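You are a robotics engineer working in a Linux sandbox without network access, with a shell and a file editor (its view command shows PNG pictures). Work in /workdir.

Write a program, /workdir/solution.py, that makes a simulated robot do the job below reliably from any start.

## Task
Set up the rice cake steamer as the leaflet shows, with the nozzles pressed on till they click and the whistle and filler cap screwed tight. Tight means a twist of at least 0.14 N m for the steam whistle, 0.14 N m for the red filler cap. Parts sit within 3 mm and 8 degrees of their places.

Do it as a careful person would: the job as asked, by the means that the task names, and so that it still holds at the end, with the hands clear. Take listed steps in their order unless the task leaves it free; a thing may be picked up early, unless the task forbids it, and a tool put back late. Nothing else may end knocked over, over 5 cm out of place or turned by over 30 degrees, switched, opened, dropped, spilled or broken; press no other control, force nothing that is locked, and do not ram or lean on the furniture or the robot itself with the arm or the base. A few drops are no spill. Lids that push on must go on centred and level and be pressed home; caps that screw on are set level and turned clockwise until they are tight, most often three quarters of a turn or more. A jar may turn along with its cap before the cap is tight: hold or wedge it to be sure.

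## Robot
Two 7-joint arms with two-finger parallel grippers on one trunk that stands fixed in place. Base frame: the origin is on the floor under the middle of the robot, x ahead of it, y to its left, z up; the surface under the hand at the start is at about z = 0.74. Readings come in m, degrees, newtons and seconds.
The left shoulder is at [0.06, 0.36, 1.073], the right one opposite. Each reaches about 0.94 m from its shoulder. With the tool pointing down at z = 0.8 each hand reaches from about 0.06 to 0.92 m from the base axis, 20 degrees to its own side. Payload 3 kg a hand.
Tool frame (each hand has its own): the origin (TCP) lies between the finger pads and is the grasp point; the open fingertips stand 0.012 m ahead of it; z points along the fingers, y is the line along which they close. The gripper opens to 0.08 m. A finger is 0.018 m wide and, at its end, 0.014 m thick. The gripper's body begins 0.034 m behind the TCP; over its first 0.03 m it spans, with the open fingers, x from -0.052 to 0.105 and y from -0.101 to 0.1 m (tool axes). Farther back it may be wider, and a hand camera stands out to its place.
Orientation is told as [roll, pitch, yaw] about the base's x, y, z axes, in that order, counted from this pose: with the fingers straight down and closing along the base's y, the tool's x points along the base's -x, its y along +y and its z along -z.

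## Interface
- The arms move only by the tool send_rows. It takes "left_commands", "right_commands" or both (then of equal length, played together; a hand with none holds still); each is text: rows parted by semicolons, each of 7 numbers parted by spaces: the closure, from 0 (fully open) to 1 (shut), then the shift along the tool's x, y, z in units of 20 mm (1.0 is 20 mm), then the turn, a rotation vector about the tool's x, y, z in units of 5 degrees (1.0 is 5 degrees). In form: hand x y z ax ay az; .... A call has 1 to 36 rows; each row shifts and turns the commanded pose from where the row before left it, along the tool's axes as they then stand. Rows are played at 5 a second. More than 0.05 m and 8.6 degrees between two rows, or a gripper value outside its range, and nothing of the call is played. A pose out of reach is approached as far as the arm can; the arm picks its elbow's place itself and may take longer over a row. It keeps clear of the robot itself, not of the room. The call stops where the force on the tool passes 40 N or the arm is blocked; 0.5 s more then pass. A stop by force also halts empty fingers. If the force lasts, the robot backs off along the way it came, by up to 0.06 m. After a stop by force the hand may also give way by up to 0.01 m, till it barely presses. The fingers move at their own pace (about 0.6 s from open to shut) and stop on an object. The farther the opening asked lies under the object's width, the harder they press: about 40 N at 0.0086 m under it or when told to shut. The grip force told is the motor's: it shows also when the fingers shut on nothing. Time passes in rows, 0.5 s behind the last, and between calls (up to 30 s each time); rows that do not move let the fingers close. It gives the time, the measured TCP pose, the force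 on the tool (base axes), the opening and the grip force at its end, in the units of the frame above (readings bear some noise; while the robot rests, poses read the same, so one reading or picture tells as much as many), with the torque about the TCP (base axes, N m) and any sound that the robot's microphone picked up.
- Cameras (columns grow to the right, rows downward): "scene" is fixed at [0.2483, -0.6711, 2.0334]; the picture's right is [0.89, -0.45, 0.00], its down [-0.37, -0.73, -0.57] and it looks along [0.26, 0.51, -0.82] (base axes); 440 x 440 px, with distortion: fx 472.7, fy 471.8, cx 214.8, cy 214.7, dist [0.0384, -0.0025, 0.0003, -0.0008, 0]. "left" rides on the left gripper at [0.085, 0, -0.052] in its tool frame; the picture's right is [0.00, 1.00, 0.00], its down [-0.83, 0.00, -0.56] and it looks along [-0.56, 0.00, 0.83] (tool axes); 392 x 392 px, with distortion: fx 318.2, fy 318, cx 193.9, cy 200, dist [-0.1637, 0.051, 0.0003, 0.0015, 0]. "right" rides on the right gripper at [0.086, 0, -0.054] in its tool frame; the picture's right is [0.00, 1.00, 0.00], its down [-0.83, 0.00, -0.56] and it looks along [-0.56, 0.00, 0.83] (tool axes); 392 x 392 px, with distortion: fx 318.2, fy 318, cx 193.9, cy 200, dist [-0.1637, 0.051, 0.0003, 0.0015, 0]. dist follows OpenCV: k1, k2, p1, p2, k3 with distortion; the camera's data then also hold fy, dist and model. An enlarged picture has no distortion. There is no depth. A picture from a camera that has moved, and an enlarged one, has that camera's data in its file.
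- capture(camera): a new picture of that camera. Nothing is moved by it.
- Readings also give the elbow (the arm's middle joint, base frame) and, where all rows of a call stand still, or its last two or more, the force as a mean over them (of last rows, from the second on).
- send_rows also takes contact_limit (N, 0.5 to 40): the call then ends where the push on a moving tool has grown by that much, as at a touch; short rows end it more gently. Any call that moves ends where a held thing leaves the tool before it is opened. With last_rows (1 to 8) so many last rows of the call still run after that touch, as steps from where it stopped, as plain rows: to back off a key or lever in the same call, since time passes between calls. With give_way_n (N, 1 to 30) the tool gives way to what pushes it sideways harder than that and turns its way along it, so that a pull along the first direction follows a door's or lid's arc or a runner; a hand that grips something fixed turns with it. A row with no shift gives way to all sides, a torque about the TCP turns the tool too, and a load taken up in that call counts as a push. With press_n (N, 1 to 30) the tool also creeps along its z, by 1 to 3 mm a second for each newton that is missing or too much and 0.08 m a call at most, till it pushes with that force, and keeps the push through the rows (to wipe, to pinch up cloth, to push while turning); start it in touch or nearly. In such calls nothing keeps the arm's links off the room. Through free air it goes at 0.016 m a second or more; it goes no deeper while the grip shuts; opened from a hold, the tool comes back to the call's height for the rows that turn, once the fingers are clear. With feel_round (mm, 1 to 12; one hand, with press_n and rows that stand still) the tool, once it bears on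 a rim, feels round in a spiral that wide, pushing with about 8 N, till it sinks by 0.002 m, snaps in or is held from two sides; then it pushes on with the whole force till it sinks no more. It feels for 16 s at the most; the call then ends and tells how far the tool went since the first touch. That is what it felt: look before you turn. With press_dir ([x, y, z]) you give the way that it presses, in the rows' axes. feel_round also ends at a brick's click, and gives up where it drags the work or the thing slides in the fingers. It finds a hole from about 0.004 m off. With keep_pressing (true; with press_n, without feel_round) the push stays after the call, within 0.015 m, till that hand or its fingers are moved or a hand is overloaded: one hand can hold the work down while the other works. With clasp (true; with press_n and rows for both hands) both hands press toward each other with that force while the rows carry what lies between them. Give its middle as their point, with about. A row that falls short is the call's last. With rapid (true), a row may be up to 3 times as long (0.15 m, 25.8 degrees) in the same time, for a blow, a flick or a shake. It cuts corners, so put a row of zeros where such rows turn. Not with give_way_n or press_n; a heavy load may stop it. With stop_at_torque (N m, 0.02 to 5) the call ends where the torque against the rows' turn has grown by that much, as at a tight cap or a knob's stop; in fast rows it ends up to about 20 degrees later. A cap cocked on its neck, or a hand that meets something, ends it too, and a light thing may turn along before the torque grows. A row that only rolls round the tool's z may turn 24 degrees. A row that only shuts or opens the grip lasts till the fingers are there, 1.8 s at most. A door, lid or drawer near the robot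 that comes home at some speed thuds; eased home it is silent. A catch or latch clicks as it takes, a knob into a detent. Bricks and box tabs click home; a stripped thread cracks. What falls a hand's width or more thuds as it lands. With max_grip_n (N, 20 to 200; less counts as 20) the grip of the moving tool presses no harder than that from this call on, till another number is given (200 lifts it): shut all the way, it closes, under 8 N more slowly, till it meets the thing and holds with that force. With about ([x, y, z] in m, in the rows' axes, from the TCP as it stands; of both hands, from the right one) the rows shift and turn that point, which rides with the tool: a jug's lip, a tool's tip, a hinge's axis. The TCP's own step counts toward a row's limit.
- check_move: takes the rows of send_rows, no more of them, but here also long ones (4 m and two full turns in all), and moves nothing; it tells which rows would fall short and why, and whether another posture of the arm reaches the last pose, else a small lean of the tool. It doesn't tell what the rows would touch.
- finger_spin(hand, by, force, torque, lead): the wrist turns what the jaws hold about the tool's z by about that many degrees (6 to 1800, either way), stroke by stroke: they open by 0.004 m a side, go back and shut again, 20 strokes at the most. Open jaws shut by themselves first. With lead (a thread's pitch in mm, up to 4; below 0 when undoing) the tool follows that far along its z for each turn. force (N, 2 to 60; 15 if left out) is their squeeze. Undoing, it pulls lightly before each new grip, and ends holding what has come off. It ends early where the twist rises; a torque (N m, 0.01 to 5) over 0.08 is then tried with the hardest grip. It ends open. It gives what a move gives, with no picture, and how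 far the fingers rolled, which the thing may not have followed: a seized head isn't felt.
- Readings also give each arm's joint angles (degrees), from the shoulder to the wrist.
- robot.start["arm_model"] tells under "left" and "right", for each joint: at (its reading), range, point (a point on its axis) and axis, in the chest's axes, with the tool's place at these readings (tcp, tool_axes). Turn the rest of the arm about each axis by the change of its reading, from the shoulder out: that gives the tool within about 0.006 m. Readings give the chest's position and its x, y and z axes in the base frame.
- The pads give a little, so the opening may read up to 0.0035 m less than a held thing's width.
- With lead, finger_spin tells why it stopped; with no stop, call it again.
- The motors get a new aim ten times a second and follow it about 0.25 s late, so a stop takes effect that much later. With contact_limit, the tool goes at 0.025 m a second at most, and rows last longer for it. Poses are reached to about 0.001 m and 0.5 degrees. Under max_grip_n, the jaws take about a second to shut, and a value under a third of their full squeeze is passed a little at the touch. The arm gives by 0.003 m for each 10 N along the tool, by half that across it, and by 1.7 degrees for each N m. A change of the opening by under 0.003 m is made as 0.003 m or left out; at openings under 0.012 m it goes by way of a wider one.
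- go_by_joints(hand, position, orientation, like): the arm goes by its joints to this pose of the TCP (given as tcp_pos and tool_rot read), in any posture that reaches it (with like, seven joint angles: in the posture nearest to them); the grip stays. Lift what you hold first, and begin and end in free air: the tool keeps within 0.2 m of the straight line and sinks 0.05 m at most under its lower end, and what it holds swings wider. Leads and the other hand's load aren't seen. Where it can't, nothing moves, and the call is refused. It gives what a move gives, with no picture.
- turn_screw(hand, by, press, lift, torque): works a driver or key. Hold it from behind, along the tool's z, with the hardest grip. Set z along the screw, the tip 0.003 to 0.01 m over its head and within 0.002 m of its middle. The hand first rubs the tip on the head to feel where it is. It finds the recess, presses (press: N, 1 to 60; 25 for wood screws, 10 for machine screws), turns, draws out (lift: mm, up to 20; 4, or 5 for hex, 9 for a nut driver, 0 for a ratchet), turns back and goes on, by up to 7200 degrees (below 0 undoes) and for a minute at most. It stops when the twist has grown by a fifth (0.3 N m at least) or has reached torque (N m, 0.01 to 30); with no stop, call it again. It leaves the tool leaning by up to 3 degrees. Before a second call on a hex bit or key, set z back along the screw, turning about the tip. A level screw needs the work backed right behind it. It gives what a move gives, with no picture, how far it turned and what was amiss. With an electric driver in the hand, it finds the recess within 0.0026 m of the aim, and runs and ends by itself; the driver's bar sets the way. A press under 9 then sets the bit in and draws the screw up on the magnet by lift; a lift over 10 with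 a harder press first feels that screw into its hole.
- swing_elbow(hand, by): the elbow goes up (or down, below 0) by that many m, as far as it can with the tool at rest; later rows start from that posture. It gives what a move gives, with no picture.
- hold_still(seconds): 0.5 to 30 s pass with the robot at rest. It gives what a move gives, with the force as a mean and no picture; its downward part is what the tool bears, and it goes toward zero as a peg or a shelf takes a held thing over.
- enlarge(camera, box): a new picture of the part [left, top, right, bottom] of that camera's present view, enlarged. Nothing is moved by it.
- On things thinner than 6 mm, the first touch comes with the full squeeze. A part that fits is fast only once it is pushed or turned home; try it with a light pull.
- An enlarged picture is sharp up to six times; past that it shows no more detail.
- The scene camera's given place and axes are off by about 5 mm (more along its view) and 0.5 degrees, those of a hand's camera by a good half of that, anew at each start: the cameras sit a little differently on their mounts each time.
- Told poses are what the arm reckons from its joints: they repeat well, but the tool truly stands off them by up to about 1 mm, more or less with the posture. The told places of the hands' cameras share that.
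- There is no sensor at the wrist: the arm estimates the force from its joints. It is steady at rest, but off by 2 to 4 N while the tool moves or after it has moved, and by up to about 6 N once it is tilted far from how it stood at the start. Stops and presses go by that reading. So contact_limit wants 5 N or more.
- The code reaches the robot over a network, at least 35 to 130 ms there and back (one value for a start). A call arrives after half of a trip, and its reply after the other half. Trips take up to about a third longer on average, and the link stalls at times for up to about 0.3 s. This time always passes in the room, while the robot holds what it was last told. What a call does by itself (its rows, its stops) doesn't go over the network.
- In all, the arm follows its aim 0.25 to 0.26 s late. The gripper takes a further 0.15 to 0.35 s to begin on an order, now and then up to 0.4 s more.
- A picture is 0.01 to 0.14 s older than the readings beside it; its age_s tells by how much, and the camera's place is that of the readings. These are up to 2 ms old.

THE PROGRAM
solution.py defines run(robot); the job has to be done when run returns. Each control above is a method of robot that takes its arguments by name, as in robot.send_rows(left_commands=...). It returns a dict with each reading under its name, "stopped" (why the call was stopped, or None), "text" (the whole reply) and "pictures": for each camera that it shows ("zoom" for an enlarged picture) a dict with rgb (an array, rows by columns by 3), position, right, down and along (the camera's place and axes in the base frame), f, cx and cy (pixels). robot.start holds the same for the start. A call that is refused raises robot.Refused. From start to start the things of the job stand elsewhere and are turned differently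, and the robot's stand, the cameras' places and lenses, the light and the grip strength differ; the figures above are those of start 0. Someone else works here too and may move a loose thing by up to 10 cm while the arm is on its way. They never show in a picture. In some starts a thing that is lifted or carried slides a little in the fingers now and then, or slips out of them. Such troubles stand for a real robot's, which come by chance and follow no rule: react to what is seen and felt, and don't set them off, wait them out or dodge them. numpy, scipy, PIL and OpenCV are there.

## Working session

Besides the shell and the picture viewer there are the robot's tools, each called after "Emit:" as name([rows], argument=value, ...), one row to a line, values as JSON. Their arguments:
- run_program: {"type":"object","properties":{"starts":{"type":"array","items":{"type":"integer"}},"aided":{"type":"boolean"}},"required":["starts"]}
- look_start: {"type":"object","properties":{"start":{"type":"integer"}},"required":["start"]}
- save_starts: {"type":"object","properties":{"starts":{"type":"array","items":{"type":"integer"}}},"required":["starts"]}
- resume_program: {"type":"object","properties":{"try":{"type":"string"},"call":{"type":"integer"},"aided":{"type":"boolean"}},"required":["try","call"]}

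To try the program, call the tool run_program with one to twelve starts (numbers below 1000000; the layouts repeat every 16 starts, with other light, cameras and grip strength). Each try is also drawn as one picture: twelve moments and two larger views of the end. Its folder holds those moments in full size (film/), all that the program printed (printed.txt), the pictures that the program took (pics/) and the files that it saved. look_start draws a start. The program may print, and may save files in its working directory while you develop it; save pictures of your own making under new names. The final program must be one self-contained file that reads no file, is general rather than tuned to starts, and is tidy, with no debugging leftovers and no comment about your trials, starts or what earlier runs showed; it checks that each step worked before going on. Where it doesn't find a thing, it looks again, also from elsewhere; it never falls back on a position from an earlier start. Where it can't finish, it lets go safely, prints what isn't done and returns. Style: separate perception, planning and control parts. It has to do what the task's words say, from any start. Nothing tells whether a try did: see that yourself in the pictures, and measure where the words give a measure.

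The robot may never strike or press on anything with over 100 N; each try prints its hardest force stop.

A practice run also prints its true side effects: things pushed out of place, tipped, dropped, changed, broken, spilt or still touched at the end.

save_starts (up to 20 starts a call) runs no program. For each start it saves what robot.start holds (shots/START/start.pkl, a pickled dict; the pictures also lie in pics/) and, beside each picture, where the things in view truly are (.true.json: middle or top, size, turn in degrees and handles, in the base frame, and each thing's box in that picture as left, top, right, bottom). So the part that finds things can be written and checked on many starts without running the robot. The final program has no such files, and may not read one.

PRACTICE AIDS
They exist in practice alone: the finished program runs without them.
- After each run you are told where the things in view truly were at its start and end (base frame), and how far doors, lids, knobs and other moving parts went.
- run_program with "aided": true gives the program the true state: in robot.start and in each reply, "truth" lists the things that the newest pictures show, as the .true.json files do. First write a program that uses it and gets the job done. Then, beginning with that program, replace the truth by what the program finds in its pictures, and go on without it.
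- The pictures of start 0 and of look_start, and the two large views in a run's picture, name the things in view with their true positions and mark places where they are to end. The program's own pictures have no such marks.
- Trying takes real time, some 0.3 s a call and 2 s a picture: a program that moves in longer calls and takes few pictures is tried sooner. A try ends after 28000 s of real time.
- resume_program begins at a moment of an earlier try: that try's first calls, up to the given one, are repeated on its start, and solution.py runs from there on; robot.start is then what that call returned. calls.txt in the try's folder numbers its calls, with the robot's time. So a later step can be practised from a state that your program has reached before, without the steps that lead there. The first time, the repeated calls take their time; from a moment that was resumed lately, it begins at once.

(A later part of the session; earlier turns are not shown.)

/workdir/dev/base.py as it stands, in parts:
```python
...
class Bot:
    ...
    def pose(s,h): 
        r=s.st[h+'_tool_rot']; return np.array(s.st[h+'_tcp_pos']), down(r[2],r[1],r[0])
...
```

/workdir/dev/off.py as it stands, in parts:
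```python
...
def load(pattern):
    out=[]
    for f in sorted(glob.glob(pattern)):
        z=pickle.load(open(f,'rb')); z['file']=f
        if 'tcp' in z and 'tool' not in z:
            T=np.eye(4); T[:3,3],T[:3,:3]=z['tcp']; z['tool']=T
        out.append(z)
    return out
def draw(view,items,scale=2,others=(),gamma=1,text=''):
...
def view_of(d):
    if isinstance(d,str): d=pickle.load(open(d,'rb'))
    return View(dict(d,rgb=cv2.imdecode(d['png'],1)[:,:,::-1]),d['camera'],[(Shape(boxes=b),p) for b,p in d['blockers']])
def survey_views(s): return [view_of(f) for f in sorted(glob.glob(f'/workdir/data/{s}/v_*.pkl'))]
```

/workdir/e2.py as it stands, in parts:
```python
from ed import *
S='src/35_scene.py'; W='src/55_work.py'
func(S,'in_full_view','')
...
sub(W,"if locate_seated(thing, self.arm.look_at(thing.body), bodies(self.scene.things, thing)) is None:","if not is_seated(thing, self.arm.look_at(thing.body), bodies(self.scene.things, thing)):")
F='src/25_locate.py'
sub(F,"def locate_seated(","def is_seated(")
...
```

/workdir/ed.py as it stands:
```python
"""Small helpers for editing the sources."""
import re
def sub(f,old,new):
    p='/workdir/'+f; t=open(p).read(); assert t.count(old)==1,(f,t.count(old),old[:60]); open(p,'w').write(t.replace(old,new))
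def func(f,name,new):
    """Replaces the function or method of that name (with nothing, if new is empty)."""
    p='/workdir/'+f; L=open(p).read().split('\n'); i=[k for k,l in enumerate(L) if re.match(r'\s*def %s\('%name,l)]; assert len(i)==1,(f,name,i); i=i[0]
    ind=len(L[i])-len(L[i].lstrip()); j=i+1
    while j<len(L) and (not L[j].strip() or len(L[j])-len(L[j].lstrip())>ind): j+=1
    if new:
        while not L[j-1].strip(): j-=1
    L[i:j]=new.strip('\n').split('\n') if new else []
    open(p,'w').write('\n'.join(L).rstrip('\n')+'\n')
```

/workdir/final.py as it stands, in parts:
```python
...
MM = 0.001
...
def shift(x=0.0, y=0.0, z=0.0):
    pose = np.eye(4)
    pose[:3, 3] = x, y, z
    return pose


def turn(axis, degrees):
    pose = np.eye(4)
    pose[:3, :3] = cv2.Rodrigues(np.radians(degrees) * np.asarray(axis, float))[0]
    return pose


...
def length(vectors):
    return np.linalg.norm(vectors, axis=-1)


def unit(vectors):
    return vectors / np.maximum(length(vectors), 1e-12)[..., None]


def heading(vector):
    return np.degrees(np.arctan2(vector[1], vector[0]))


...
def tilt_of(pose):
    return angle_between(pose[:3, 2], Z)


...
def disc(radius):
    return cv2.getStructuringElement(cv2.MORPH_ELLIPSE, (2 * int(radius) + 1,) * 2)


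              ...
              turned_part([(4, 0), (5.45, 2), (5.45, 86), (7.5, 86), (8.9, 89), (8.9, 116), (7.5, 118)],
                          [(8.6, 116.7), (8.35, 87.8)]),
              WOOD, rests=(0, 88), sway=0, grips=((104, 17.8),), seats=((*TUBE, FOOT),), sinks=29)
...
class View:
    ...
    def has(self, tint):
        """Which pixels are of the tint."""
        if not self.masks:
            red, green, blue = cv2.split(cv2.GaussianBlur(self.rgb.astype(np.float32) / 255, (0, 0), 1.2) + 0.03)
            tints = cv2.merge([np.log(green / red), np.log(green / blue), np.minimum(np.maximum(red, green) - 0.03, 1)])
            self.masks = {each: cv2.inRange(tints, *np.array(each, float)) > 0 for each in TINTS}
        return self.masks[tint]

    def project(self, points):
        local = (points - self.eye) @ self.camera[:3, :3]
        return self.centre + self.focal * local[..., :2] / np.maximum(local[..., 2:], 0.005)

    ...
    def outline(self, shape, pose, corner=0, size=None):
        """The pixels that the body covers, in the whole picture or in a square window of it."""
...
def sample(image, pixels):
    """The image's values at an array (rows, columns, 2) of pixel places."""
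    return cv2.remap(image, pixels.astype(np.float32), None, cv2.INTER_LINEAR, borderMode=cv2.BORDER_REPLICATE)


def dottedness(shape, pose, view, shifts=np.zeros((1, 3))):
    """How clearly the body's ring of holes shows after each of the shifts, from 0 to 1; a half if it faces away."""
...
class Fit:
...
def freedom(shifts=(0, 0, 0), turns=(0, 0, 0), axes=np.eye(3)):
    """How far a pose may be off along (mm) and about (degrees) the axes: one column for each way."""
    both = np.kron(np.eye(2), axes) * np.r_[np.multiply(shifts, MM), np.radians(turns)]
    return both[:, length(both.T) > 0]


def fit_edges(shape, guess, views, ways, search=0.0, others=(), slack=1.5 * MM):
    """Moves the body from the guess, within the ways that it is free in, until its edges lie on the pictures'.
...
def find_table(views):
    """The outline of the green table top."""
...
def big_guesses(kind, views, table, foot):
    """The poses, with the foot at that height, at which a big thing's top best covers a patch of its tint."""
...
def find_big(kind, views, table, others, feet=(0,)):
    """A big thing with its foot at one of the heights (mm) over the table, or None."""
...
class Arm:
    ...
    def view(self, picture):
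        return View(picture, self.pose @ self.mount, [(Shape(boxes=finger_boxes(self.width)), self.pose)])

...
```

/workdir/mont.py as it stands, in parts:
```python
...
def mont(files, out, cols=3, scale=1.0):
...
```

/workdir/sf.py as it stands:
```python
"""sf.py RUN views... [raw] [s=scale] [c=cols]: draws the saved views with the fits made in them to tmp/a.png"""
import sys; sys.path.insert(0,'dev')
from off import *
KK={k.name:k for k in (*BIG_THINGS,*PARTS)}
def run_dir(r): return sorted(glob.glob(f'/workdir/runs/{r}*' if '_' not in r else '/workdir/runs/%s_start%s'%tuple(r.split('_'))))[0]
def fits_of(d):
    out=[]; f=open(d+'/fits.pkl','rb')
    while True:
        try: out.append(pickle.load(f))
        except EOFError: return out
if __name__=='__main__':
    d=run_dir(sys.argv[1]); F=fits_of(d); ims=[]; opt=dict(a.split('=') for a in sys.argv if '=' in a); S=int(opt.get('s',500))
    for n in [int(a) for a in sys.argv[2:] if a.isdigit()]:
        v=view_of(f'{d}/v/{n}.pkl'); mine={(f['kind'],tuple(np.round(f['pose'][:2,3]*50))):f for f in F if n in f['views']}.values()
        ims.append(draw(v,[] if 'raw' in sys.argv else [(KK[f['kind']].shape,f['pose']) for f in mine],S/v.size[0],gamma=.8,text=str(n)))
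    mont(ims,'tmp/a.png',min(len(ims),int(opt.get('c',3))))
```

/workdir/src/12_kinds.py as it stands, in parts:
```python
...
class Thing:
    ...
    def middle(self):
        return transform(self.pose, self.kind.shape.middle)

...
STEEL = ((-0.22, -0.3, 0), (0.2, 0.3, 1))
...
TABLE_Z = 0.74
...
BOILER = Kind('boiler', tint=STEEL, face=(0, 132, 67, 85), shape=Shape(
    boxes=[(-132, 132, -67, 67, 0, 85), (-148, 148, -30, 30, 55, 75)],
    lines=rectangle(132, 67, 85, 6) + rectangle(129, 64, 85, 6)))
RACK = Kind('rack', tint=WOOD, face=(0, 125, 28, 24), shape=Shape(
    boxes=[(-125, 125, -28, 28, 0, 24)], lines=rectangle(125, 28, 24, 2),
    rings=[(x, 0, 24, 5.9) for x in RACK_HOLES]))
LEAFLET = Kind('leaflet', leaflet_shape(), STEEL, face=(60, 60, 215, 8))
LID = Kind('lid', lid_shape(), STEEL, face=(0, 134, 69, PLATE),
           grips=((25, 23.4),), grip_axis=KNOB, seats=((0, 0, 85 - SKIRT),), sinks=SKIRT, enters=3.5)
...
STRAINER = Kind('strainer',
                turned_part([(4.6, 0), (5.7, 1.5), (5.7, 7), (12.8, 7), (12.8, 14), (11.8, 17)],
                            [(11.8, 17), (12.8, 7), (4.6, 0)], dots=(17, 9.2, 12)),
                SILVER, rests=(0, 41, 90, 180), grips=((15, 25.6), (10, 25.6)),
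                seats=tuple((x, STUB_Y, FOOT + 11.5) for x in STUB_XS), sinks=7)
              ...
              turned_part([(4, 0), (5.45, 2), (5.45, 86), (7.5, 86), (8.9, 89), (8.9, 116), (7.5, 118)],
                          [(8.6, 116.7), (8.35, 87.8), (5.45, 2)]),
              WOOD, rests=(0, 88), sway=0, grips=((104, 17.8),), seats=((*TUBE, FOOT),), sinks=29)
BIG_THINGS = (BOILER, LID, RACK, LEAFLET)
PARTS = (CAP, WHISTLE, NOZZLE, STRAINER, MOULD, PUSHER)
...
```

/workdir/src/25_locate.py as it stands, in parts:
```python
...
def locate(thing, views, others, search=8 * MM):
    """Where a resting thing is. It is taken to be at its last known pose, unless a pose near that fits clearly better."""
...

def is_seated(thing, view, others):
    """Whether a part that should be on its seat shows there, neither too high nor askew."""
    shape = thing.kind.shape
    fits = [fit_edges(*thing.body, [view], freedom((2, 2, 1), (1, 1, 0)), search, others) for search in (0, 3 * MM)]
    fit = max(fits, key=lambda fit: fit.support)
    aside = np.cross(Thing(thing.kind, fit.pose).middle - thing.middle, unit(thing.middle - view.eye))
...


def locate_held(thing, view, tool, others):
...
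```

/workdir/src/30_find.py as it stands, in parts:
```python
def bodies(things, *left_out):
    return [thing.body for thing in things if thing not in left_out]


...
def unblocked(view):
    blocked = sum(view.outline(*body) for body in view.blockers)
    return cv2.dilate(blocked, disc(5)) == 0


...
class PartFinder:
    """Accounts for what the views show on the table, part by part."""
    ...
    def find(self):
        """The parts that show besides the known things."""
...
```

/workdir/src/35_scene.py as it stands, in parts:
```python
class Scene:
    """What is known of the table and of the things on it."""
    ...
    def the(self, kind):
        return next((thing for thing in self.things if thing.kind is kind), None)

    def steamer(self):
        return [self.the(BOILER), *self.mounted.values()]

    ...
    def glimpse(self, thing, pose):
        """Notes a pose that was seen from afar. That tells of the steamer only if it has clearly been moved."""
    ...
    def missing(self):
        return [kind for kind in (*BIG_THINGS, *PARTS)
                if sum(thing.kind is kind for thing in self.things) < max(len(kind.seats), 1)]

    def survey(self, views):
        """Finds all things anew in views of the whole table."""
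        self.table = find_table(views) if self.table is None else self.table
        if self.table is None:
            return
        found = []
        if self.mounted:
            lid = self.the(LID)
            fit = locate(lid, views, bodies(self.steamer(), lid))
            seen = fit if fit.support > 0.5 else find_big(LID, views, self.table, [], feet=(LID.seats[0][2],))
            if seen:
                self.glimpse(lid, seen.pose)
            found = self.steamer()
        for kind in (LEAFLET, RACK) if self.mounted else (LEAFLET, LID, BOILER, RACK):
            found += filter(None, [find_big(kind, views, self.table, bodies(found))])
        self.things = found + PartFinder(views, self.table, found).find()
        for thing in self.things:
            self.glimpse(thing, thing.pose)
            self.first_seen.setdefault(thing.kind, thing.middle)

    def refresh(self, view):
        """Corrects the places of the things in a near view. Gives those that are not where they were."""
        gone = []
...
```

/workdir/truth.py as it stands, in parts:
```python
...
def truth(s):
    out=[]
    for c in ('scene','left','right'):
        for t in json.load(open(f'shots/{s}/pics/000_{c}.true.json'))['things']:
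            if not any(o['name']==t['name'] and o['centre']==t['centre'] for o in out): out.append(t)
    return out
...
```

View /workdir/tmp/a.png

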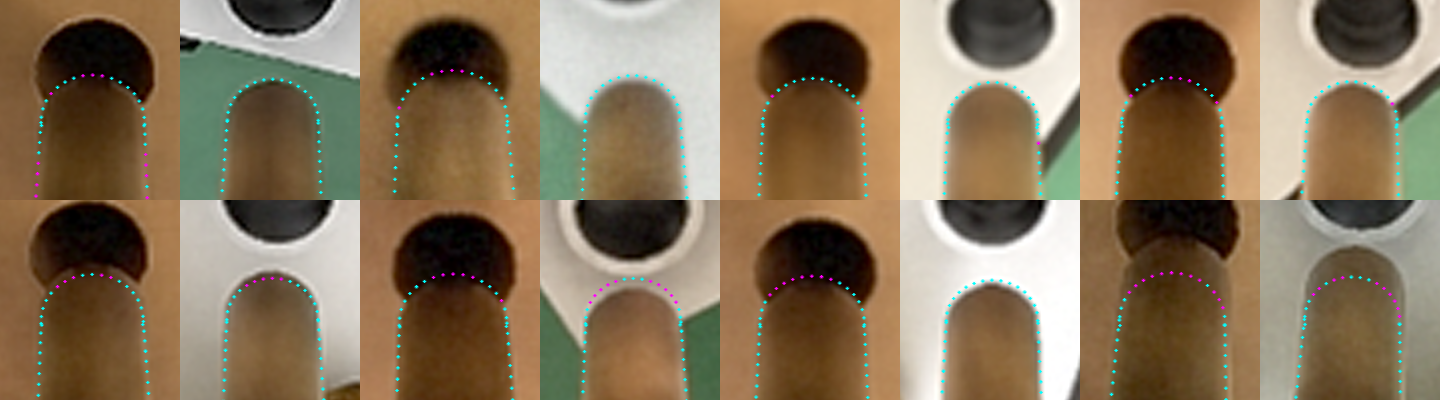

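```bash
cd /workdir && cat > e1.py <<'E'
from ed import *
sub('src/12_kinds.py',"[(8.6, 116.7), (8.35, 87.8)])","[(8.6, 116.7), (8.35, 87.8), (5.45, 2)])")
func('src/25_locate.py','is_seated','''
def is_seated(thing, view, others):
    """Whether a part that should be on its seat shows there, neither too high nor askew."""
    shape = thing.kind.shape
    fits = [fit_edges(*thing.body, [view], freedom((2, 2, 1), (1, 1, 0)), search, others) for search in (0, 3 * MM)]
    fit = max(fits, key=lambda fit: fit.support)
    aside = np.cross(Thing(thing.kind, fit.pose).middle - thing.middle, unit(thing.middle - view.eye))
    shows = fit.support > 0.6 and (not shape.dots or dottedness(shape, fit.pose, view)[0] > 0.4)
    return shows and length(aside) < 3.5 * MM and tilt_of(fit.pose) < 8
''')
E
python3 e1.py; cat > t22.py <<'E'
from sf import *
def probe(d,a,b):
    views=[view_of(f'{d}/v/{n}.pkl') for n in range(a,b+1)]; table=find_table(views); out=[]
    for guess in big_guesses(LEAFLET,views,table,TABLE_Z):
        fit = fit_edges(LEAFLET.shape, guess, views, freedom((9, 9, 0), (0, 0, 3)), 14 * MM, [], 4 * MM)
        fit = fit_edges(LEAFLET.shape, fit.pose, views, freedom((3, 3, 3), (0, 0, 1)), 0, [], 3 * MM)
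        singly = [fit_edges(LEAFLET.shape, fit.pose, [view], freedom((2, 2, 1), (0, 0, 0.3)), 0, [], 3 * MM) for view in views]
        print(guess[:2,3],round(heading(guess[:3,0])),'->',fit.pose[:3,3],round(heading(fit.pose[:3,0])),'%.2f'%(sum(each.support * each.count for each in singly) / (sum(each.count for each in singly) + 20))); out.append(fit)
    return views,out
views,out=probe(run_dir('017_43'),1,8); b=max(out,key=lambda f:f.support)
mont([draw(v,[(LEAFLET.shape,b.pose)],.47) for v in views],'tmp/a.png',4)
print(); probe(run_dir('017_47'),147,154); print(); probe(run_dir('017_47'),1,8)
E
python3 t22.py; ls shots shots/11 | head -40 | tr '\n' ' '; cat truth.py | head -20
```

```text
[0.957 0.067] 0 -> [0.953 0.079 0.739] 0 0.32
[1.077 0.067] 180 -> [1.077 0.067 0.74 ] 180 0.00
[0.957 0.131] 0 -> [0.951 0.138 0.739] 1 0.19
[1.077 0.131] 180 -> [1.074 0.111 0.74 ] 177 0.18
[0.875 0.168] 96 -> [0.874 0.167 0.739] 96 0.16
[0.863 0.287] -84 -> [0.853 0.277 0.738] -84 0.24

[0.814 0.097] 0 -> [0.825 0.097 0.739] 0 0.54
[0.934 0.097] 180 -> [0.918 0.096 0.74 ] 180 0.18
[0.958 0.093] 0 -> [0.963 0.103 0.747] 1 0.44
[1.078 0.093] 180 -> [1.078 0.093 0.74 ] 180 0.00
[0.962 0.153] 0 -> [0.969 0.138 0.739] 1 0.22
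[1.082 0.153] 180 -> [1.068 0.158 0.74 ] 180 0.12

[0.814 0.097] 0 -> [0.825 0.097 0.738] 0 0.59
[0.934 0.097] 180 -> [0.919 0.097 0.74 ] -180 0.13
[0.582 0.029] 90 -> [0.584 0.022 0.743] 91 0.35
[0.582 0.149] -90 -> [0.565 0.149 0.737] -89 0.35
[0.958 0.093] 0 -> [0.954 0.103 0.741] 0 0.37
[1.078 0.093] 180 -> [1.078 0.093 0.74 ] 180 0.00
shots: 0 1 10 11 12 13 14 15 2 3 4 5 6 7 8 9  shots/11: pics start.pkl import json, pickle, numpy as np
def truth(s):
    out=[]
    for c in ('scene','left','right'):
        for t in json.load(open(f'shots/{s}/pics/000_{c}.true.json'))['things']:
            if not any(o['name']==t['name'] and o['centre']==t['centre'] for o in out): out.append(t)
    return out
if __name__=='__main__':
    for s in range(16):
        T=truth(s); d=pickle.load(open(f'shots/{s}/start.pkl','rb'))
        print('--',s,'scene',d['pictures']['scene']['position'],d['pictures']['scene']['f'],'hand f',d['pictures']['left']['f'],d['pictures']['left']['rgb'].shape[0],'chest',d['chest position'],'L',d['left_tcp_pos'],'R',d['right_tcp_pos'])
        names=sorted(set(t['name'] for t in T))
        print('   '+'; '.join(n.split()[-1]+':'+' '.join('(%.2f,%.2f'%tuple(t['centre'][:2])+(',%d'%t['yaw'] if n.split()[-1] in('boiler','lid','whistle') else '')+(',t%d'%t['tilt'] if t['tilt'] else '')+')' for t in T if t['name']==n) for n in names), 'z', min(t['foot_top_z'][0] for t in T if 'whistle' not in t['name']))
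    print({(t['name'],tuple(t['size'])) for s in range(16) for t in truth(s)})
```

View /workdir/tmp/a.png

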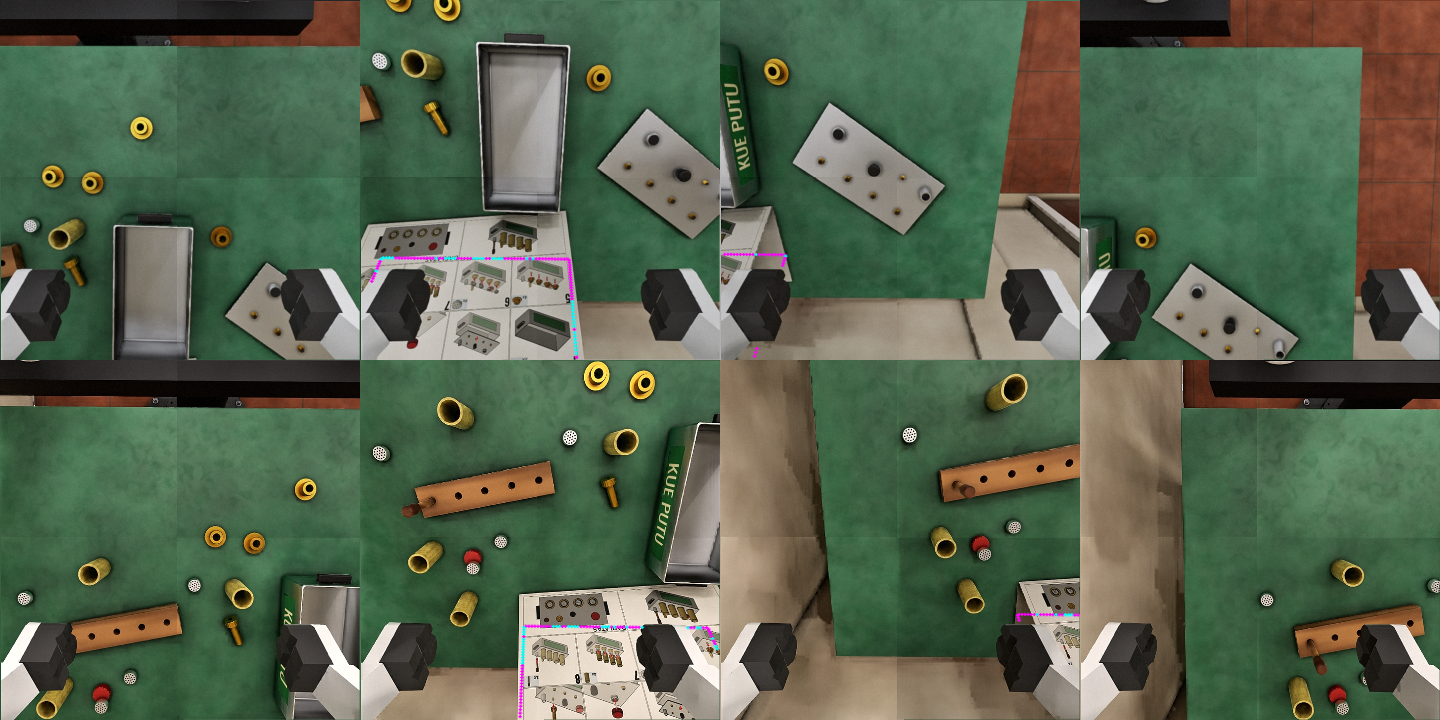

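```bash
cd /workdir && ls data | tr '\n' ' '; cat > t23.py <<'E'
from sf import *
from truth import truth
for s in range(16):
    print(s,[(t['centre'],t['size'],t['yaw']) for t in truth(s) if 'leaf' in t['name'] or 'card' in t['name']])
d=run_dir('017_47'); views=[view_of(f'{d}/v/{n}.pkl') for n in range(1,9)]; table=find_table(views)
L=find_big(LEAFLET,views,table,[])
d=run_dir('017_43'); v2=[view_of(f'{d}/v/{n}.pkl') for n in (2,6)]
mont([draw(views[i],[L.body],.62) for i in (1,2,5,6)]+[cv2.resize(np.uint8(v.has(STEEL))[...,None].repeat(3,2)*255,None,fx=.62,fy=.62) for v in v2],'tmp/a.png',3)
E
python3 t23.py
```

```text
16 17 18 19 20 21 22 23 24 25 26 27 28 29 30 31 0 []
1 []
2 []
3 []
4 []
5 []
6 []
7 []
8 []
9 []
10 []
11 []
12 []
13 []
14 []
15 []
```

View /workdir/tmp/a.png

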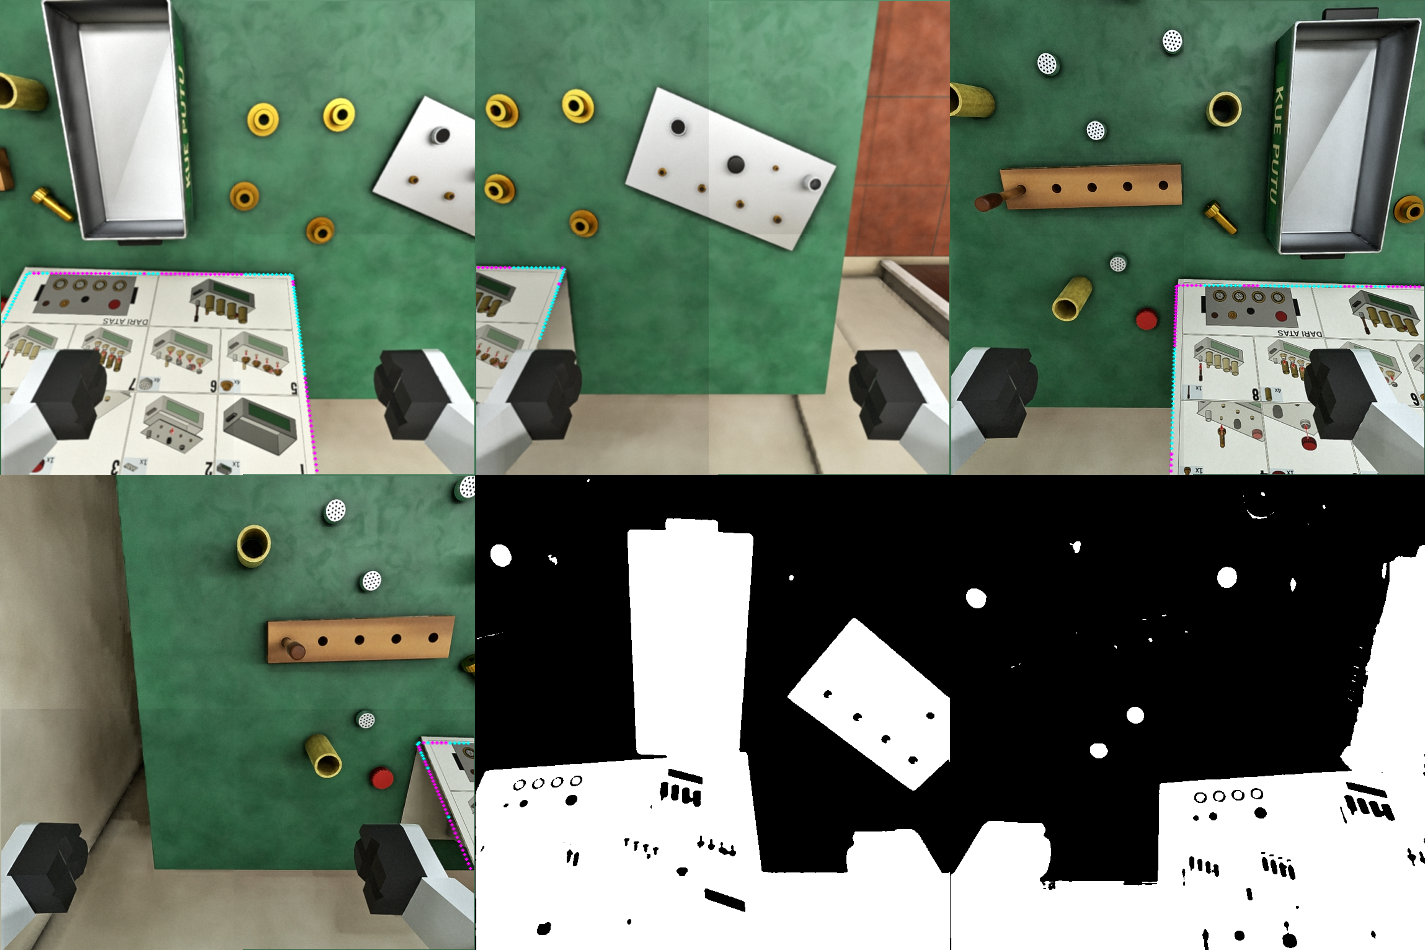

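```bash
cd /workdir && cat > e1.py <<'E'
from ed import *
func('src/30_find.py','big_guesses','''
def tint_map(tint, views, table, height, cell):
    """A grid of places over the table, and the share of the views in which each of them has the tint."""
    corner = table.min(0) - 0.05
    places = corner + cell * np.stack(np.indices(np.int32((np.ptp(table, axis=0) + 0.1) / cell)), -1)
    votes = np.zeros((*places.shape[:2], 2))
    for view in views:
        pixels = view.project(np.dstack([places, np.full(places.shape[:2], height)]))
        layers = np.dstack([view.has(tint), unblocked(view)]).astype(np.uint8)
        tinted, free = np.moveaxis(sample(layers, pixels), 2, 0) * view.inside(pixels)
        votes += np.dstack([tinted * free, free])
    on_table = cv2.fillConvexPoly(np.zeros(places.shape[:2]), np.int32((table - corner) / cell)[:, ::-1].copy(), 1)
    return places, np.float32(on_table * votes[..., 0] / (votes[..., 1] + 0.01))


def big_guesses(kind, views, table, foot):
    """The poses, with the foot at that height, at which a big thing's top best covers a patch of its tint.

    The leaflet's patch has no end at the back, where its face rises.
    """
    cell, (ahead, half_x, half_y, top) = 4 * MM, np.multiply(kind.face, MM)
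    places, patches = tint_map(kind.tint, views, table, foot + top, cell)
    offsets = cell * (np.stack(np.indices((121, 121)), -1) - 60)
    best, yaws = np.full(patches.shape, -1.0), np.zeros(patches.shape)
    for yaw in range(0, 360 if kind is LEAFLET else 180, 2):
        local = offsets @ turn(Z, yaw)[:2, :2]
        beyond = (np.abs(local) - (half_x, half_y)).max(2)
        inside, around = beyond < 0, (beyond > 0) & (beyond < 14 * MM) & ((local[..., 0] < 0) | (kind is not LEAFLET))
        score = cv2.filter2D(patches, -1, inside / inside.sum() - around / around.sum(), borderType=cv2.BORDER_CONSTANT)
        yaws[score > best], best = yaw, np.maximum(best, score)
    for _ in range(3):
        peak = np.unravel_index(best.argmax(), best.shape)
        for yaw in yaws[peak], yaws[peak] + 180:
            yield shift(*places[peak], foot) @ turn(Z, yaw) @ shift(-ahead)
        best[length(places - places[peak]) < 0.06] = -1
''')
sub('src/12_kinds.py',"face=(60, 60, 215, 8)","face=(30, 30, 212, 5)")
E
python3 e1.py; cat > t22.py <<'E'
from sf import *
import glob,re
def probe(name,views):
    table=find_table(views); out=[]
    for guess in itertools.islice(big_guesses(LEAFLET,views,table,TABLE_Z),0,4,2):
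        fit = fit_edges(LEAFLET.shape, guess, views, freedom((9, 9, 0), (0, 0, 3)), 14 * MM, [], 4 * MM)
        fit = fit_edges(LEAFLET.shape, fit.pose, views, freedom((3, 3, 3), (0, 0, 1)), 0, [], 3 * MM)
        singly = [fit_edges(LEAFLET.shape, fit.pose, [view], freedom((2, 2, 1), (0, 0, 0.3)), 0, [], 3 * MM) for view in views]
        out.append('%s %d>%s %.0f s%.2f'%(guess[:2,3],round(heading(guess[:3,0])),fit.pose[:3,3],heading(fit.pose[:3,0]),sum(each.support * each.count for each in singly) / (sum(each.count for each in singly) + 20)))
    print(name,out[0],'| 2nd',out[1][-5:])
for s in range(16,32): probe(s,survey_views(s)[:8])
for d in sorted(glob.glob('runs/017*')): probe(d[-2:],[view_of(f'{d}/v/{n}.pkl') for n in range(1,9)])
d=run_dir('017_47')
for a in 147,194: probe(a,[view_of(f'{d}/v/{n}.pkl') for n in range(a,a+8)])
E
python3 t22.py
```

```text
16 [0.847 0.055] 2>[0.849 0.055 0.74 ] 1 s0.93 | 2nd s0.00
17 [0.905 0.124] 2>[0.906 0.125 0.74 ] 2 s0.91 | 2nd s0.05
18 [1.079 0.053] 180>[1.079 0.053 0.74 ] 180 s0.00 | 2nd s0.92
19 [0.856 0.158] 2>[0.857 0.156 0.739] 2 s0.92 | 2nd s0.18
20 [ 0.857 -0.019] -2>[ 0.867 -0.018  0.738] -1 s0.58 | 2nd s0.15
21 [0.825 0.217] 0>[0.827 0.214 0.741] 1 s0.95 | 2nd s0.09
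22 [1.079 0.08 ] 180>[1.079 0.08  0.74 ] 180 s0.00 | 2nd s0.93
23 [0.853 0.084] 0>[0.857 0.083 0.74 ] 1 s0.90 | 2nd s0.00
24 [0.848 0.151] 4>[0.849 0.151 0.741] 3 s0.91 | 2nd s0.11
25 [ 0.84  -0.001] 0>[0.844 0.001 0.741] -0 s0.90 | 2nd s0.15
26 [ 0.857 -0.008] 0>[ 0.859 -0.008  0.74 ] 0 s0.91 | 2nd s0.16
27 [1.08  0.098] 180>[1.08  0.098 0.74 ] 180 s0.00 | 2nd s0.00
28 [0.817 0.025] 0>[0.819 0.027 0.741] 0 s0.95 | 2nd s0.00
29 [0.902 0.015] 0>[0.907 0.015 0.741] 1 s0.91 | 2nd s0.05
30 [0.885 0.124] 4>[0.888 0.122 0.739] 4 s0.91 | 2nd s0.28
31 [1.08  0.093] 180>[1.08  0.093 0.74 ] 180 s0.00 | 2nd s0.94
33 [0.9   0.127] 2>[0.906 0.124 0.74 ] 2 s0.89 | 2nd s0.05
37 [0.825 0.22 ] 0>[0.828 0.218 0.74 ] 1 s0.95 | 2nd s0.11
38 [0.851 0.084] 0>[0.854 0.086 0.739] -0 s0.91 | 2nd s0.00
39 [0.852 0.083] 0>[0.856 0.083 0.74 ] 1 s0.93 | 2nd s0.00
43 [1.079 0.063] 180>[1.079 0.063 0.74 ] 180 s0.00 | 2nd s0.18
44 [1.076 0.035] 180>[1.077 0.035 0.741] -180 s0.00 | 2nd s0.95
46 [0.886 0.123] 4>[0.888 0.12  0.742] 4 s0.93 | 2nd s0.24
47 [0.816 0.098] -2>[0.819 0.099 0.741] -2 s0.95 | 2nd s0.00
147 [1.08  0.093] 180>[1.08  0.093 0.74 ] 180 s0.00 | 2nd s0.93
194 [1.075 0.092] 180>[1.075 0.092 0.74 ] 180 s0.00 | 2nd s0.93
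```

```bash
cd /workdir && cat > e1.py <<'E'
from ed import *
sub('src/30_find.py',"""A grid of places over the table, and the share of the views in which each of them has the tint.""","""A grid of places over the table, and whether each has the tint: from -1 (no) over 0 (unseen) to 1 (yes).""")
sub('src/30_find.py',"np.float32(on_table * votes[..., 0] / (votes[..., 1] + 0.01))","np.float32(on_table * (2 * votes[..., 0] - votes[..., 1]) / (votes[..., 1] + 0.01))")
func('src/30_find.py','find_big','''
def find_big(kind, views, table, others, foot=0):
    """A big thing with its foot at that height (mm) over the table, or None."""
    best, sway = Fit(None), 3 if kind is LID else 0
    for guess, search in itertools.product(big_guesses(kind, views, table, TABLE_Z + foot * MM), (14 * MM, 0)):
        fit = fit_edges(kind.shape, guess, views, freedom((9, 9, 0), (0, 0, 3)), search, others, 4 * MM)
        fit = fit_edges(kind.shape, fit.pose, views, freedom((3, 3, 3), (sway, sway, 1)), 0, others, 3 * MM)
        singly = [fit_edges(kind.shape, fit.pose, [view], freedom((2, 2, 1), (0, 0, 0.3)), 0, others, 3 * MM)
                  for view in views]
        fit.support = sum(each.support * each.count for each in singly) / (sum(each.count for each in singly) + 20)
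        best = max(best, fit, key=lambda each: each.support)
        if best.support > 0.85:
            break
    return Thing(kind, best.pose) if best.support > 0.55 else None
''')
sub('src/35_scene.py',"feet=(LID.seats[0][2],)","foot=LID.seats[0][2]")
E
python3 e1.py; cat > t22.py <<'E'
from sf import *
import glob,re
last=[]
_max=max
def mx(*a,**k):
    r=_max(*a,**k)
    if isinstance(r,Fit): last.append(r.support)
    return r
sol.max=mx
def probe(name,views):
    table=find_table(views); out=[]; found=[]
    for kind in LEAFLET,LID,BOILER,RACK:
        last.clear(); t=find_big(kind,views,table,bodies(found)); found+=[t]*bool(t)
        out.append('%s %.2f/%d'%(kind.name,last[-1],len(last)))
    print(name,*out)
for s in range(16,32): probe(s,survey_views(s)[:8])
for d in sorted(glob.glob('runs/017*')): probe(d[-2:],[view_of(f'{d}/v/{n}.pkl') for n in range(1,9)])
E
python3 t22.py
```

```text
16 leaflet 0.93/1 lid 0.90/3 boiler 0.96/1 rack 0.92/1
17 leaflet 0.91/1 lid 0.89/3 boiler 0.94/1 rack 0.93/1
18 leaflet 0.92/1 lid 0.89/1 boiler 0.85/1 rack 0.92/1
19 leaflet 0.92/1 lid 0.83/12 boiler 0.96/1 rack 0.87/1
20 leaflet 0.93/1 lid 0.88/3 boiler 0.95/1 rack 0.92/1
21 leaflet 0.95/1 lid 0.88/1 boiler 0.93/1 rack 0.87/1
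22 leaflet 0.93/1 lid 0.87/3 boiler 0.96/1 rack 0.94/1
23 leaflet 0.90/1 lid 0.85/3 boiler 0.90/1 rack 0.88/1
24 leaflet 0.91/1 lid 0.86/3 boiler 0.93/1 rack 0.90/1
25 leaflet 0.90/1 lid 0.91/1 boiler 0.95/1 rack 0.93/1
26 leaflet 0.91/1 lid 0.90/1 boiler 0.93/1 rack 0.93/1
27 leaflet 0.86/9 lid 0.89/1 boiler 0.94/1 rack 0.93/1
28 leaflet 0.95/1 lid 0.89/1 boiler 0.92/1 rack 0.90/1
29 leaflet 0.91/1 lid 0.87/3 boiler 0.93/1 rack 0.89/1
30 leaflet 0.91/1 lid 0.90/3 boiler 0.94/1 rack 0.90/1
31 leaflet 0.94/1 lid 0.90/1 boiler 0.95/1 rack 0.89/1
33 leaflet 0.89/1 lid 0.89/3 boiler 0.88/1 rack 0.92/1
37 leaflet 0.95/1 lid 0.89/1 boiler 0.89/1 rack 0.87/1
38 leaflet 0.91/1 lid 0.91/3 boiler 0.95/1 rack 0.90/1
39 leaflet 0.93/1 lid 0.89/3 boiler 0.91/1 rack 0.90/1
43 leaflet 0.88/1 lid 0.87/1 boiler 0.74/12 rack 0.92/1
44 leaflet 0.95/1 lid 0.87/1 boiler 0.97/1 rack 0.90/1
46 leaflet 0.93/1 lid 0.88/3 boiler 0.95/1 rack 0.90/1
47 leaflet 0.95/1 lid 0.82/12 boiler 0.95/1 rack 0.91/1
```

```bash
cd /workdir && cat > e1.py <<'E'
from ed import *
func('src/30_find.py','unblocked','''
def unblocked(view, others=()):
    blocked = sum(view.outline(*body) for body in [*view.blockers, *others])
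    return cv2.dilate(blocked, disc(5)) == 0
''')
sub('src/30_find.py',"def tint_map(tint, views, table, height, cell):","def tint_map(tint, views, table, others, height, cell):")
sub('src/30_find.py',"[view.has(tint), unblocked(view)]","[view.has(tint), unblocked(view, others)]")
sub('src/30_find.py',"def big_guesses(kind, views, table, foot):","def big_guesses(kind, views, table, others, foot):")
sub('src/30_find.py',"tint_map(kind.tint, views, table, foot + top, cell)","tint_map(kind.tint, views, table, others, foot + top, cell)")
sub('src/30_find.py',"big_guesses(kind, views, table, TABLE_Z + foot * MM)","big_guesses(kind, views, table, others, TABLE_Z + foot * MM)")
func('src/35_scene.py','survey','''
    def survey(self, views):
        """Finds all things anew in views of the whole table."""
        self.table = find_table(views) if self.table is None else self.table
        if self.table is None:
            return
        found = []
        if self.mounted:
            lid = self.the(LID)
            fit = locate(lid, views, bodies(self.steamer(), lid))
            seen = fit if fit.support > 0.5 else find_big(LID, views, self.table, [], foot=LID.seats[0][2])
            if seen:
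                self.glimpse(lid, seen.pose)
            found = self.steamer()
        for kind in 2 * BIG_THINGS:     # twice, as each shows more clearly once its neighbours are known
            if not any(thing.kind is kind for thing in found):
                found += filter(None, [find_big(kind, views, self.table, bodies(found))])
        self.things = found + PartFinder(views, self.table, found).find()
        for thing in self.things:
            self.glimpse(thing, thing.pose)
            self.first_seen.setdefault(thing.kind, thing.middle)
''')
sub('src/12_kinds.py',"BIG_THINGS = (BOILER, LID, RACK, LEAFLET)","BIG_THINGS = (LEAFLET, LID, BOILER, RACK)")
E
python3 e1.py; python3 t22.py | awk '{print $1,$3,$5,$7,$9}' | tr '\n' ';'; cat > t23.py <<'E'
from sf import *
d=run_dir('017_43'); views=[view_of(f'{d}/v/{n}.pkl') for n in range(1,9)]; s=Scene(); s.survey(views)
print([k.name for k in s.missing()], s.the(BOILER).pose[:3,3], [(t.kind.name,t.middle) for t in s.things if t.middle[2]>.755 and t.kind is STRAINER])
mont([draw(views[i],[t.body for t in s.things],.62) for i in (0,1,5)],'tmp/a.png',3)
E
python3 t23.py
```

```text
16 0.93/1 0.90/3 0.96/1 0.92/1;17 0.91/1 0.89/3 0.94/1 0.93/1;18 0.92/1 0.89/1 0.85/1 0.92/1;19 0.92/1 0.83/12 0.96/1 0.87/1;20 0.93/1 0.88/3 0.95/1 0.92/1;21 0.95/1 0.88/1 0.93/1 0.87/1;22 0.93/1 0.87/3 0.96/1 0.94/1;23 0.90/1 0.85/3 0.90/1 0.88/1;24 0.91/1 0.86/3 0.93/1 0.90/1;25 0.90/1 0.91/1 0.95/1 0.93/1;26 0.91/1 0.90/1 0.93/1 0.93/1;27 0.86/9 0.89/1 0.94/1 0.93/1;28 0.95/1 0.89/1 0.92/1 0.90/1;29 0.91/1 0.87/3 0.93/1 0.89/1;30 0.91/1 0.90/3 0.94/1 0.90/1;31 0.94/1 0.90/1 0.95/1 0.89/1;33 0.89/1 0.89/3 0.88/1 0.92/1;37 0.95/1 0.89/1 0.89/1 0.87/1;38 0.91/1 0.91/3 0.95/1 0.90/1;39 0.93/1 0.89/3 0.91/1 0.90/1;43 0.88/1 0.87/1 0.96/1 0.92/1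;44 0.95/1 0.87/1 0.97/1 0.90/1;46 0.93/1 0.88/3 0.95/1 0.90/1;47 0.95/1 0.82/12 0.95/1 0.91/1;[] [0.668 0.194 0.74 ] [('strainer', array([ 0.798, -0.231,  0.763]))]
```

View /workdir/tmp/a.png

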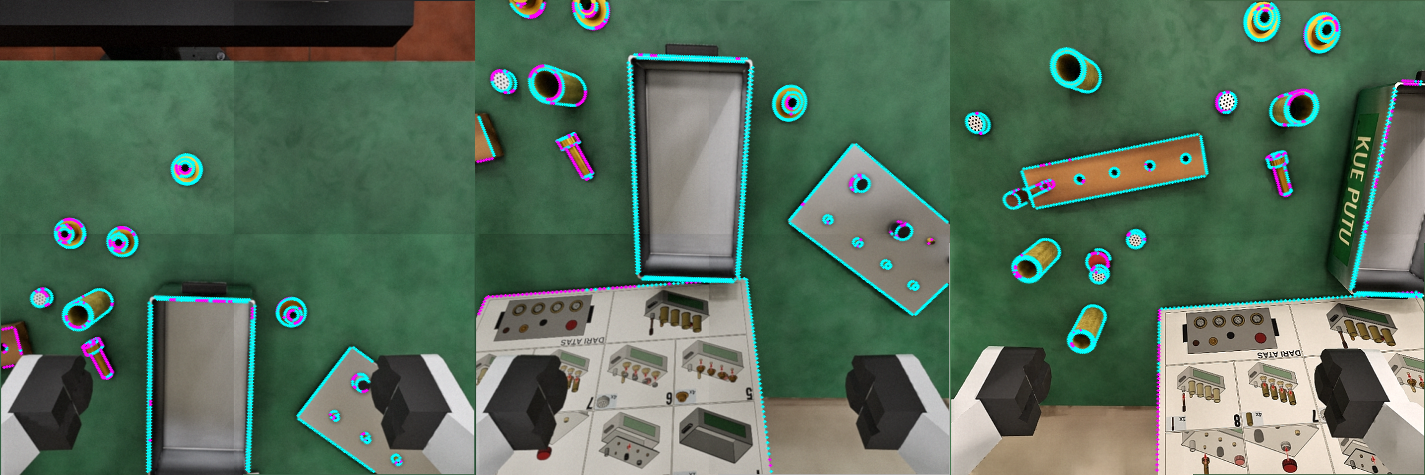

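```bash
cd /workdir && grep -n 'fing' runs/017_start*/log.txt | sed 's,runs/017_start,,; s,/log.txt,,; s/by=1260 force=15 torque=0.2//' | cut -c1-260 | head -20; n=$(grep -n 'out of reach' runs/017_start44/log.txt | head -1 | cut -d: -f1); sed -n "$((n-3)),$((n+2))p" runs/017_start44/log.txt | cut -c1-330; python3 -c "
import pickle;d=pickle.load(open('runs/017_start44/v/start.pkl','rb'));print(d['arm_model']['left']['range'],d['arm_model']['right']['range'])"
```

```text
33:169:  #274 t356 fing l n1  lead=2 [679.1 41.2 842.7] [-0.5, 0.3, -179.2] F [0.4, 0.1, -0.6] w49.0/0 STOP:the twist at the wrist rose to the torque asked for fingers rolled: 682.0 strokes: 6
33:246:  #347 t548 fing l n1  lead=1.2 [628.0 173.7 876.1] [0.0, 1.0, 117.9] F [1.6, -1.0, -0.3] w24.7/0  fingers rolled: 980.0 strokes: 6
33:267:  #366 t613 fing l n1  lead=1.2 [630.3 175.4 874.8] [0.0, -0.3, -77.5] F [0.3, 1.0, -0.6] w24.7/0 STOP:the twist at the wrist rose to the torque asked for fingers rolled: 344.0 strokes: 5
33:288:  #385 t645 fing l n1  lead=1.2 [628.1 174.0 874.9] [0.1, -0.2, -143.2] F [2.5, -0.5, -0.8] w24.7/0 STOP:the twist at the wrist rose to the torque asked for fingers rolled: 13.0 strokes: 2
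37:87:  #139 t183 fing l n1  lead=2 [597.8 98.8 843.2] [-0.4, -0.1, -119.5] F [0.5, -0.4, -2.1] w49.9/0 STOP:the twist at the wrist rose to the torque asked for fingers rolled: 690.0 strokes: 6
37:164:  #214 t354 fing l n1  lead=1.2 [561.8 240.3 873.8] [0.1, 0.4, -150.8] F [1.1, 2.7, -0.1] w24.9/0 STOP:the twist at the wrist rose to the torque asked for fingers rolled: 1061.0 strokes: 8
38:91:  #143 t200 fing l n1  lead=2 [585.0 -14.5 841.7] [0.0, 0.4, -105.9] F [-3.4, 3.0, -1.0] w50.2/0 STOP:the twist at the wrist rose to the torque asked for fingers rolled: 710.0 strokes: 6
38:154:  #202 t355 fing l n1  lead=1.2 [440.3 -10.2 876.1] [0.6, 0.4, 92.0] F [-2.8, 2.2, 0.0] w25.0/0  fingers rolled: 1000.0 strokes: 7
38:175:  #221 t417 fing l n1  lead=1.2 [441.1 -10.8 874.6] [0.0, -0.4, -98.8] F [-4.8, 2.2, -1.3] w24.8/0 STOP:the twist at the wrist rose to the torque asked for fingers rolled: 204.0 strokes: 5
39:91:  #143 t195 fing l n1  lead=2 [664.2 188.8 841.5] [-0.4, 0.3, -84.5] F [-0.6, -0.6, 0.4] w50.3/0 STOP:the twist at the wrist rose to the torque asked for fingers rolled: 711.0 strokes: 6
39:112:  #162 t228 fing l n1  lead=2 [664.0 189.0 843.9] [-0.1, 0.0, -130.1] F [-1.1, -1.5, 0.7] w50.0/0 STOP:the twist at the wrist rose to the torque asked for fingers rolled: 2.0 strokes: 2
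39:133:  #181 t261 fing l n1  lead=2 [664.5 188.5 844.0] [-0.1, -0.1, -169.9] F [-0.6, -0.7, 1.4] w49.5/0 STOP:the twist at the wrist rose to the torque asked for fingers rolled: 2.0 strokes: 2
39:290:  #398 t633 fing l n1  lead=1.2 [673.1 44.5 875.6] [0.1, -0.3, 121.9] F [-0.8, -1.3, -1.2] w24.8/0  fingers rolled: 990.0 strokes: 7
39:311:  #417 t686 fing l n1  lead=1.2 [672.6 42.7 875.2] [-0.1, 0.2, -77.2] F [0.8, -1.7, 0.0] w25.0/0 STOP:the twist at the wrist rose to the torque asked for fingers rolled: 164.0 strokes: 4
44:167:  #255 t368 fing r n1  lead=2 [569.1 23.2 841.8] [0.0, -0.2, -13.3] F [-0.1, -0.5, 0.6] w50.2/0 STOP:the twist at the wrist rose to the torque asked for fingers rolled: 692.0 strokes: 6
44:245:  #331 t546 fing r n1  lead=1.2 [572.4 168.4 874.4] [0.1, 0.4, -66.9] F [0.4, -0.9, 1.1] w25.1/0  fingers rolled: 1070.0 strokes: 7
46:111:TROUBLE do the fingers did not shut on the filler cap as they should
46:389:  #642 t970 fing r n1  lead=1.2 [536.2 141.5 874.5] [0.3, 0.7, -71.7] F [0.2, 1.2, 1.0] w24.8/0  fingers rolled: 960.0 strokes: 6
46:410:  #661 t1021 fing r n1  lead=1.2 [536.2 142.4 874.9] [0.1, 0.0, -17.0] F [-0.1, 1.3, 1.7] w24.8/0 STOP:the twist at the wrist rose to the torque asked for fingers rolled: 128.0 strokes: 4
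47:112:  #192 t268 fing l n1  lead=2 [697.2 53.5 841.9] [0.2, 0.5, -102.4] F [0.0, -1.3, 0.5] w49.0/0 STOP:the twist at the wrist rose to the torque asked for fingers rolled: 691.0 strokes: 6
  #348 t564 send r n2 [573.0 169.6 875.6] [-0.1, 0.3, -102.0] F [-0.2, -1.8, 0.8] w14.9/41 
TWIST [-0.12 -0.05 -0.08 -0.03  0.08  0.14  0.13  0.1   0.24  0.07  0.13  0.16] mean 0.14
  #349 t565 send r n2 [573.0 169.6 875.6] [-0.1, 0.3, -102.0] F [-0.7, -1.0, 0.7] w24.8/0 
  #350 t566 send r n4 [571.6 170.4 916.7] [-0.1, 0.3, -102.0] F [-0.3, -0.4, -0.3] w24.8/0  right hand out of reach, approached as far as the arm can: row 3 (row 3: joint 7 at its end (1 is at the shoulder); short by 0.019 m and 0.0 degrees)
TROUBLE do the right arm did not get where it was sent (out of reach)
  #351 t567 send r n4 [571.7 170.8 939.1] [-0.1, 0.3, -102.0] F [-0.6, -1.4, 1.5] w24.8/0  right hand out of reach, approached as far as the arm can: row 2 (row 2: joint 7 at its end (1 is at the shoulder); short by 0.018 m and 0.0 degrees)
[[-164.0, 164.0], [-99.0, 99.0], [-164.0, 164.0], [6.0, 174.0], [-164.0, 164.0], [-33.0, 179.0], [-209.0, 119.0]] [[-164.0, 164.0], [-99.0, 99.0], [-164.0, 164.0], [6.0, 174.0], [-164.0, 164.0], [-33.0, 179.0], [-209.0, 119.0]]
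```

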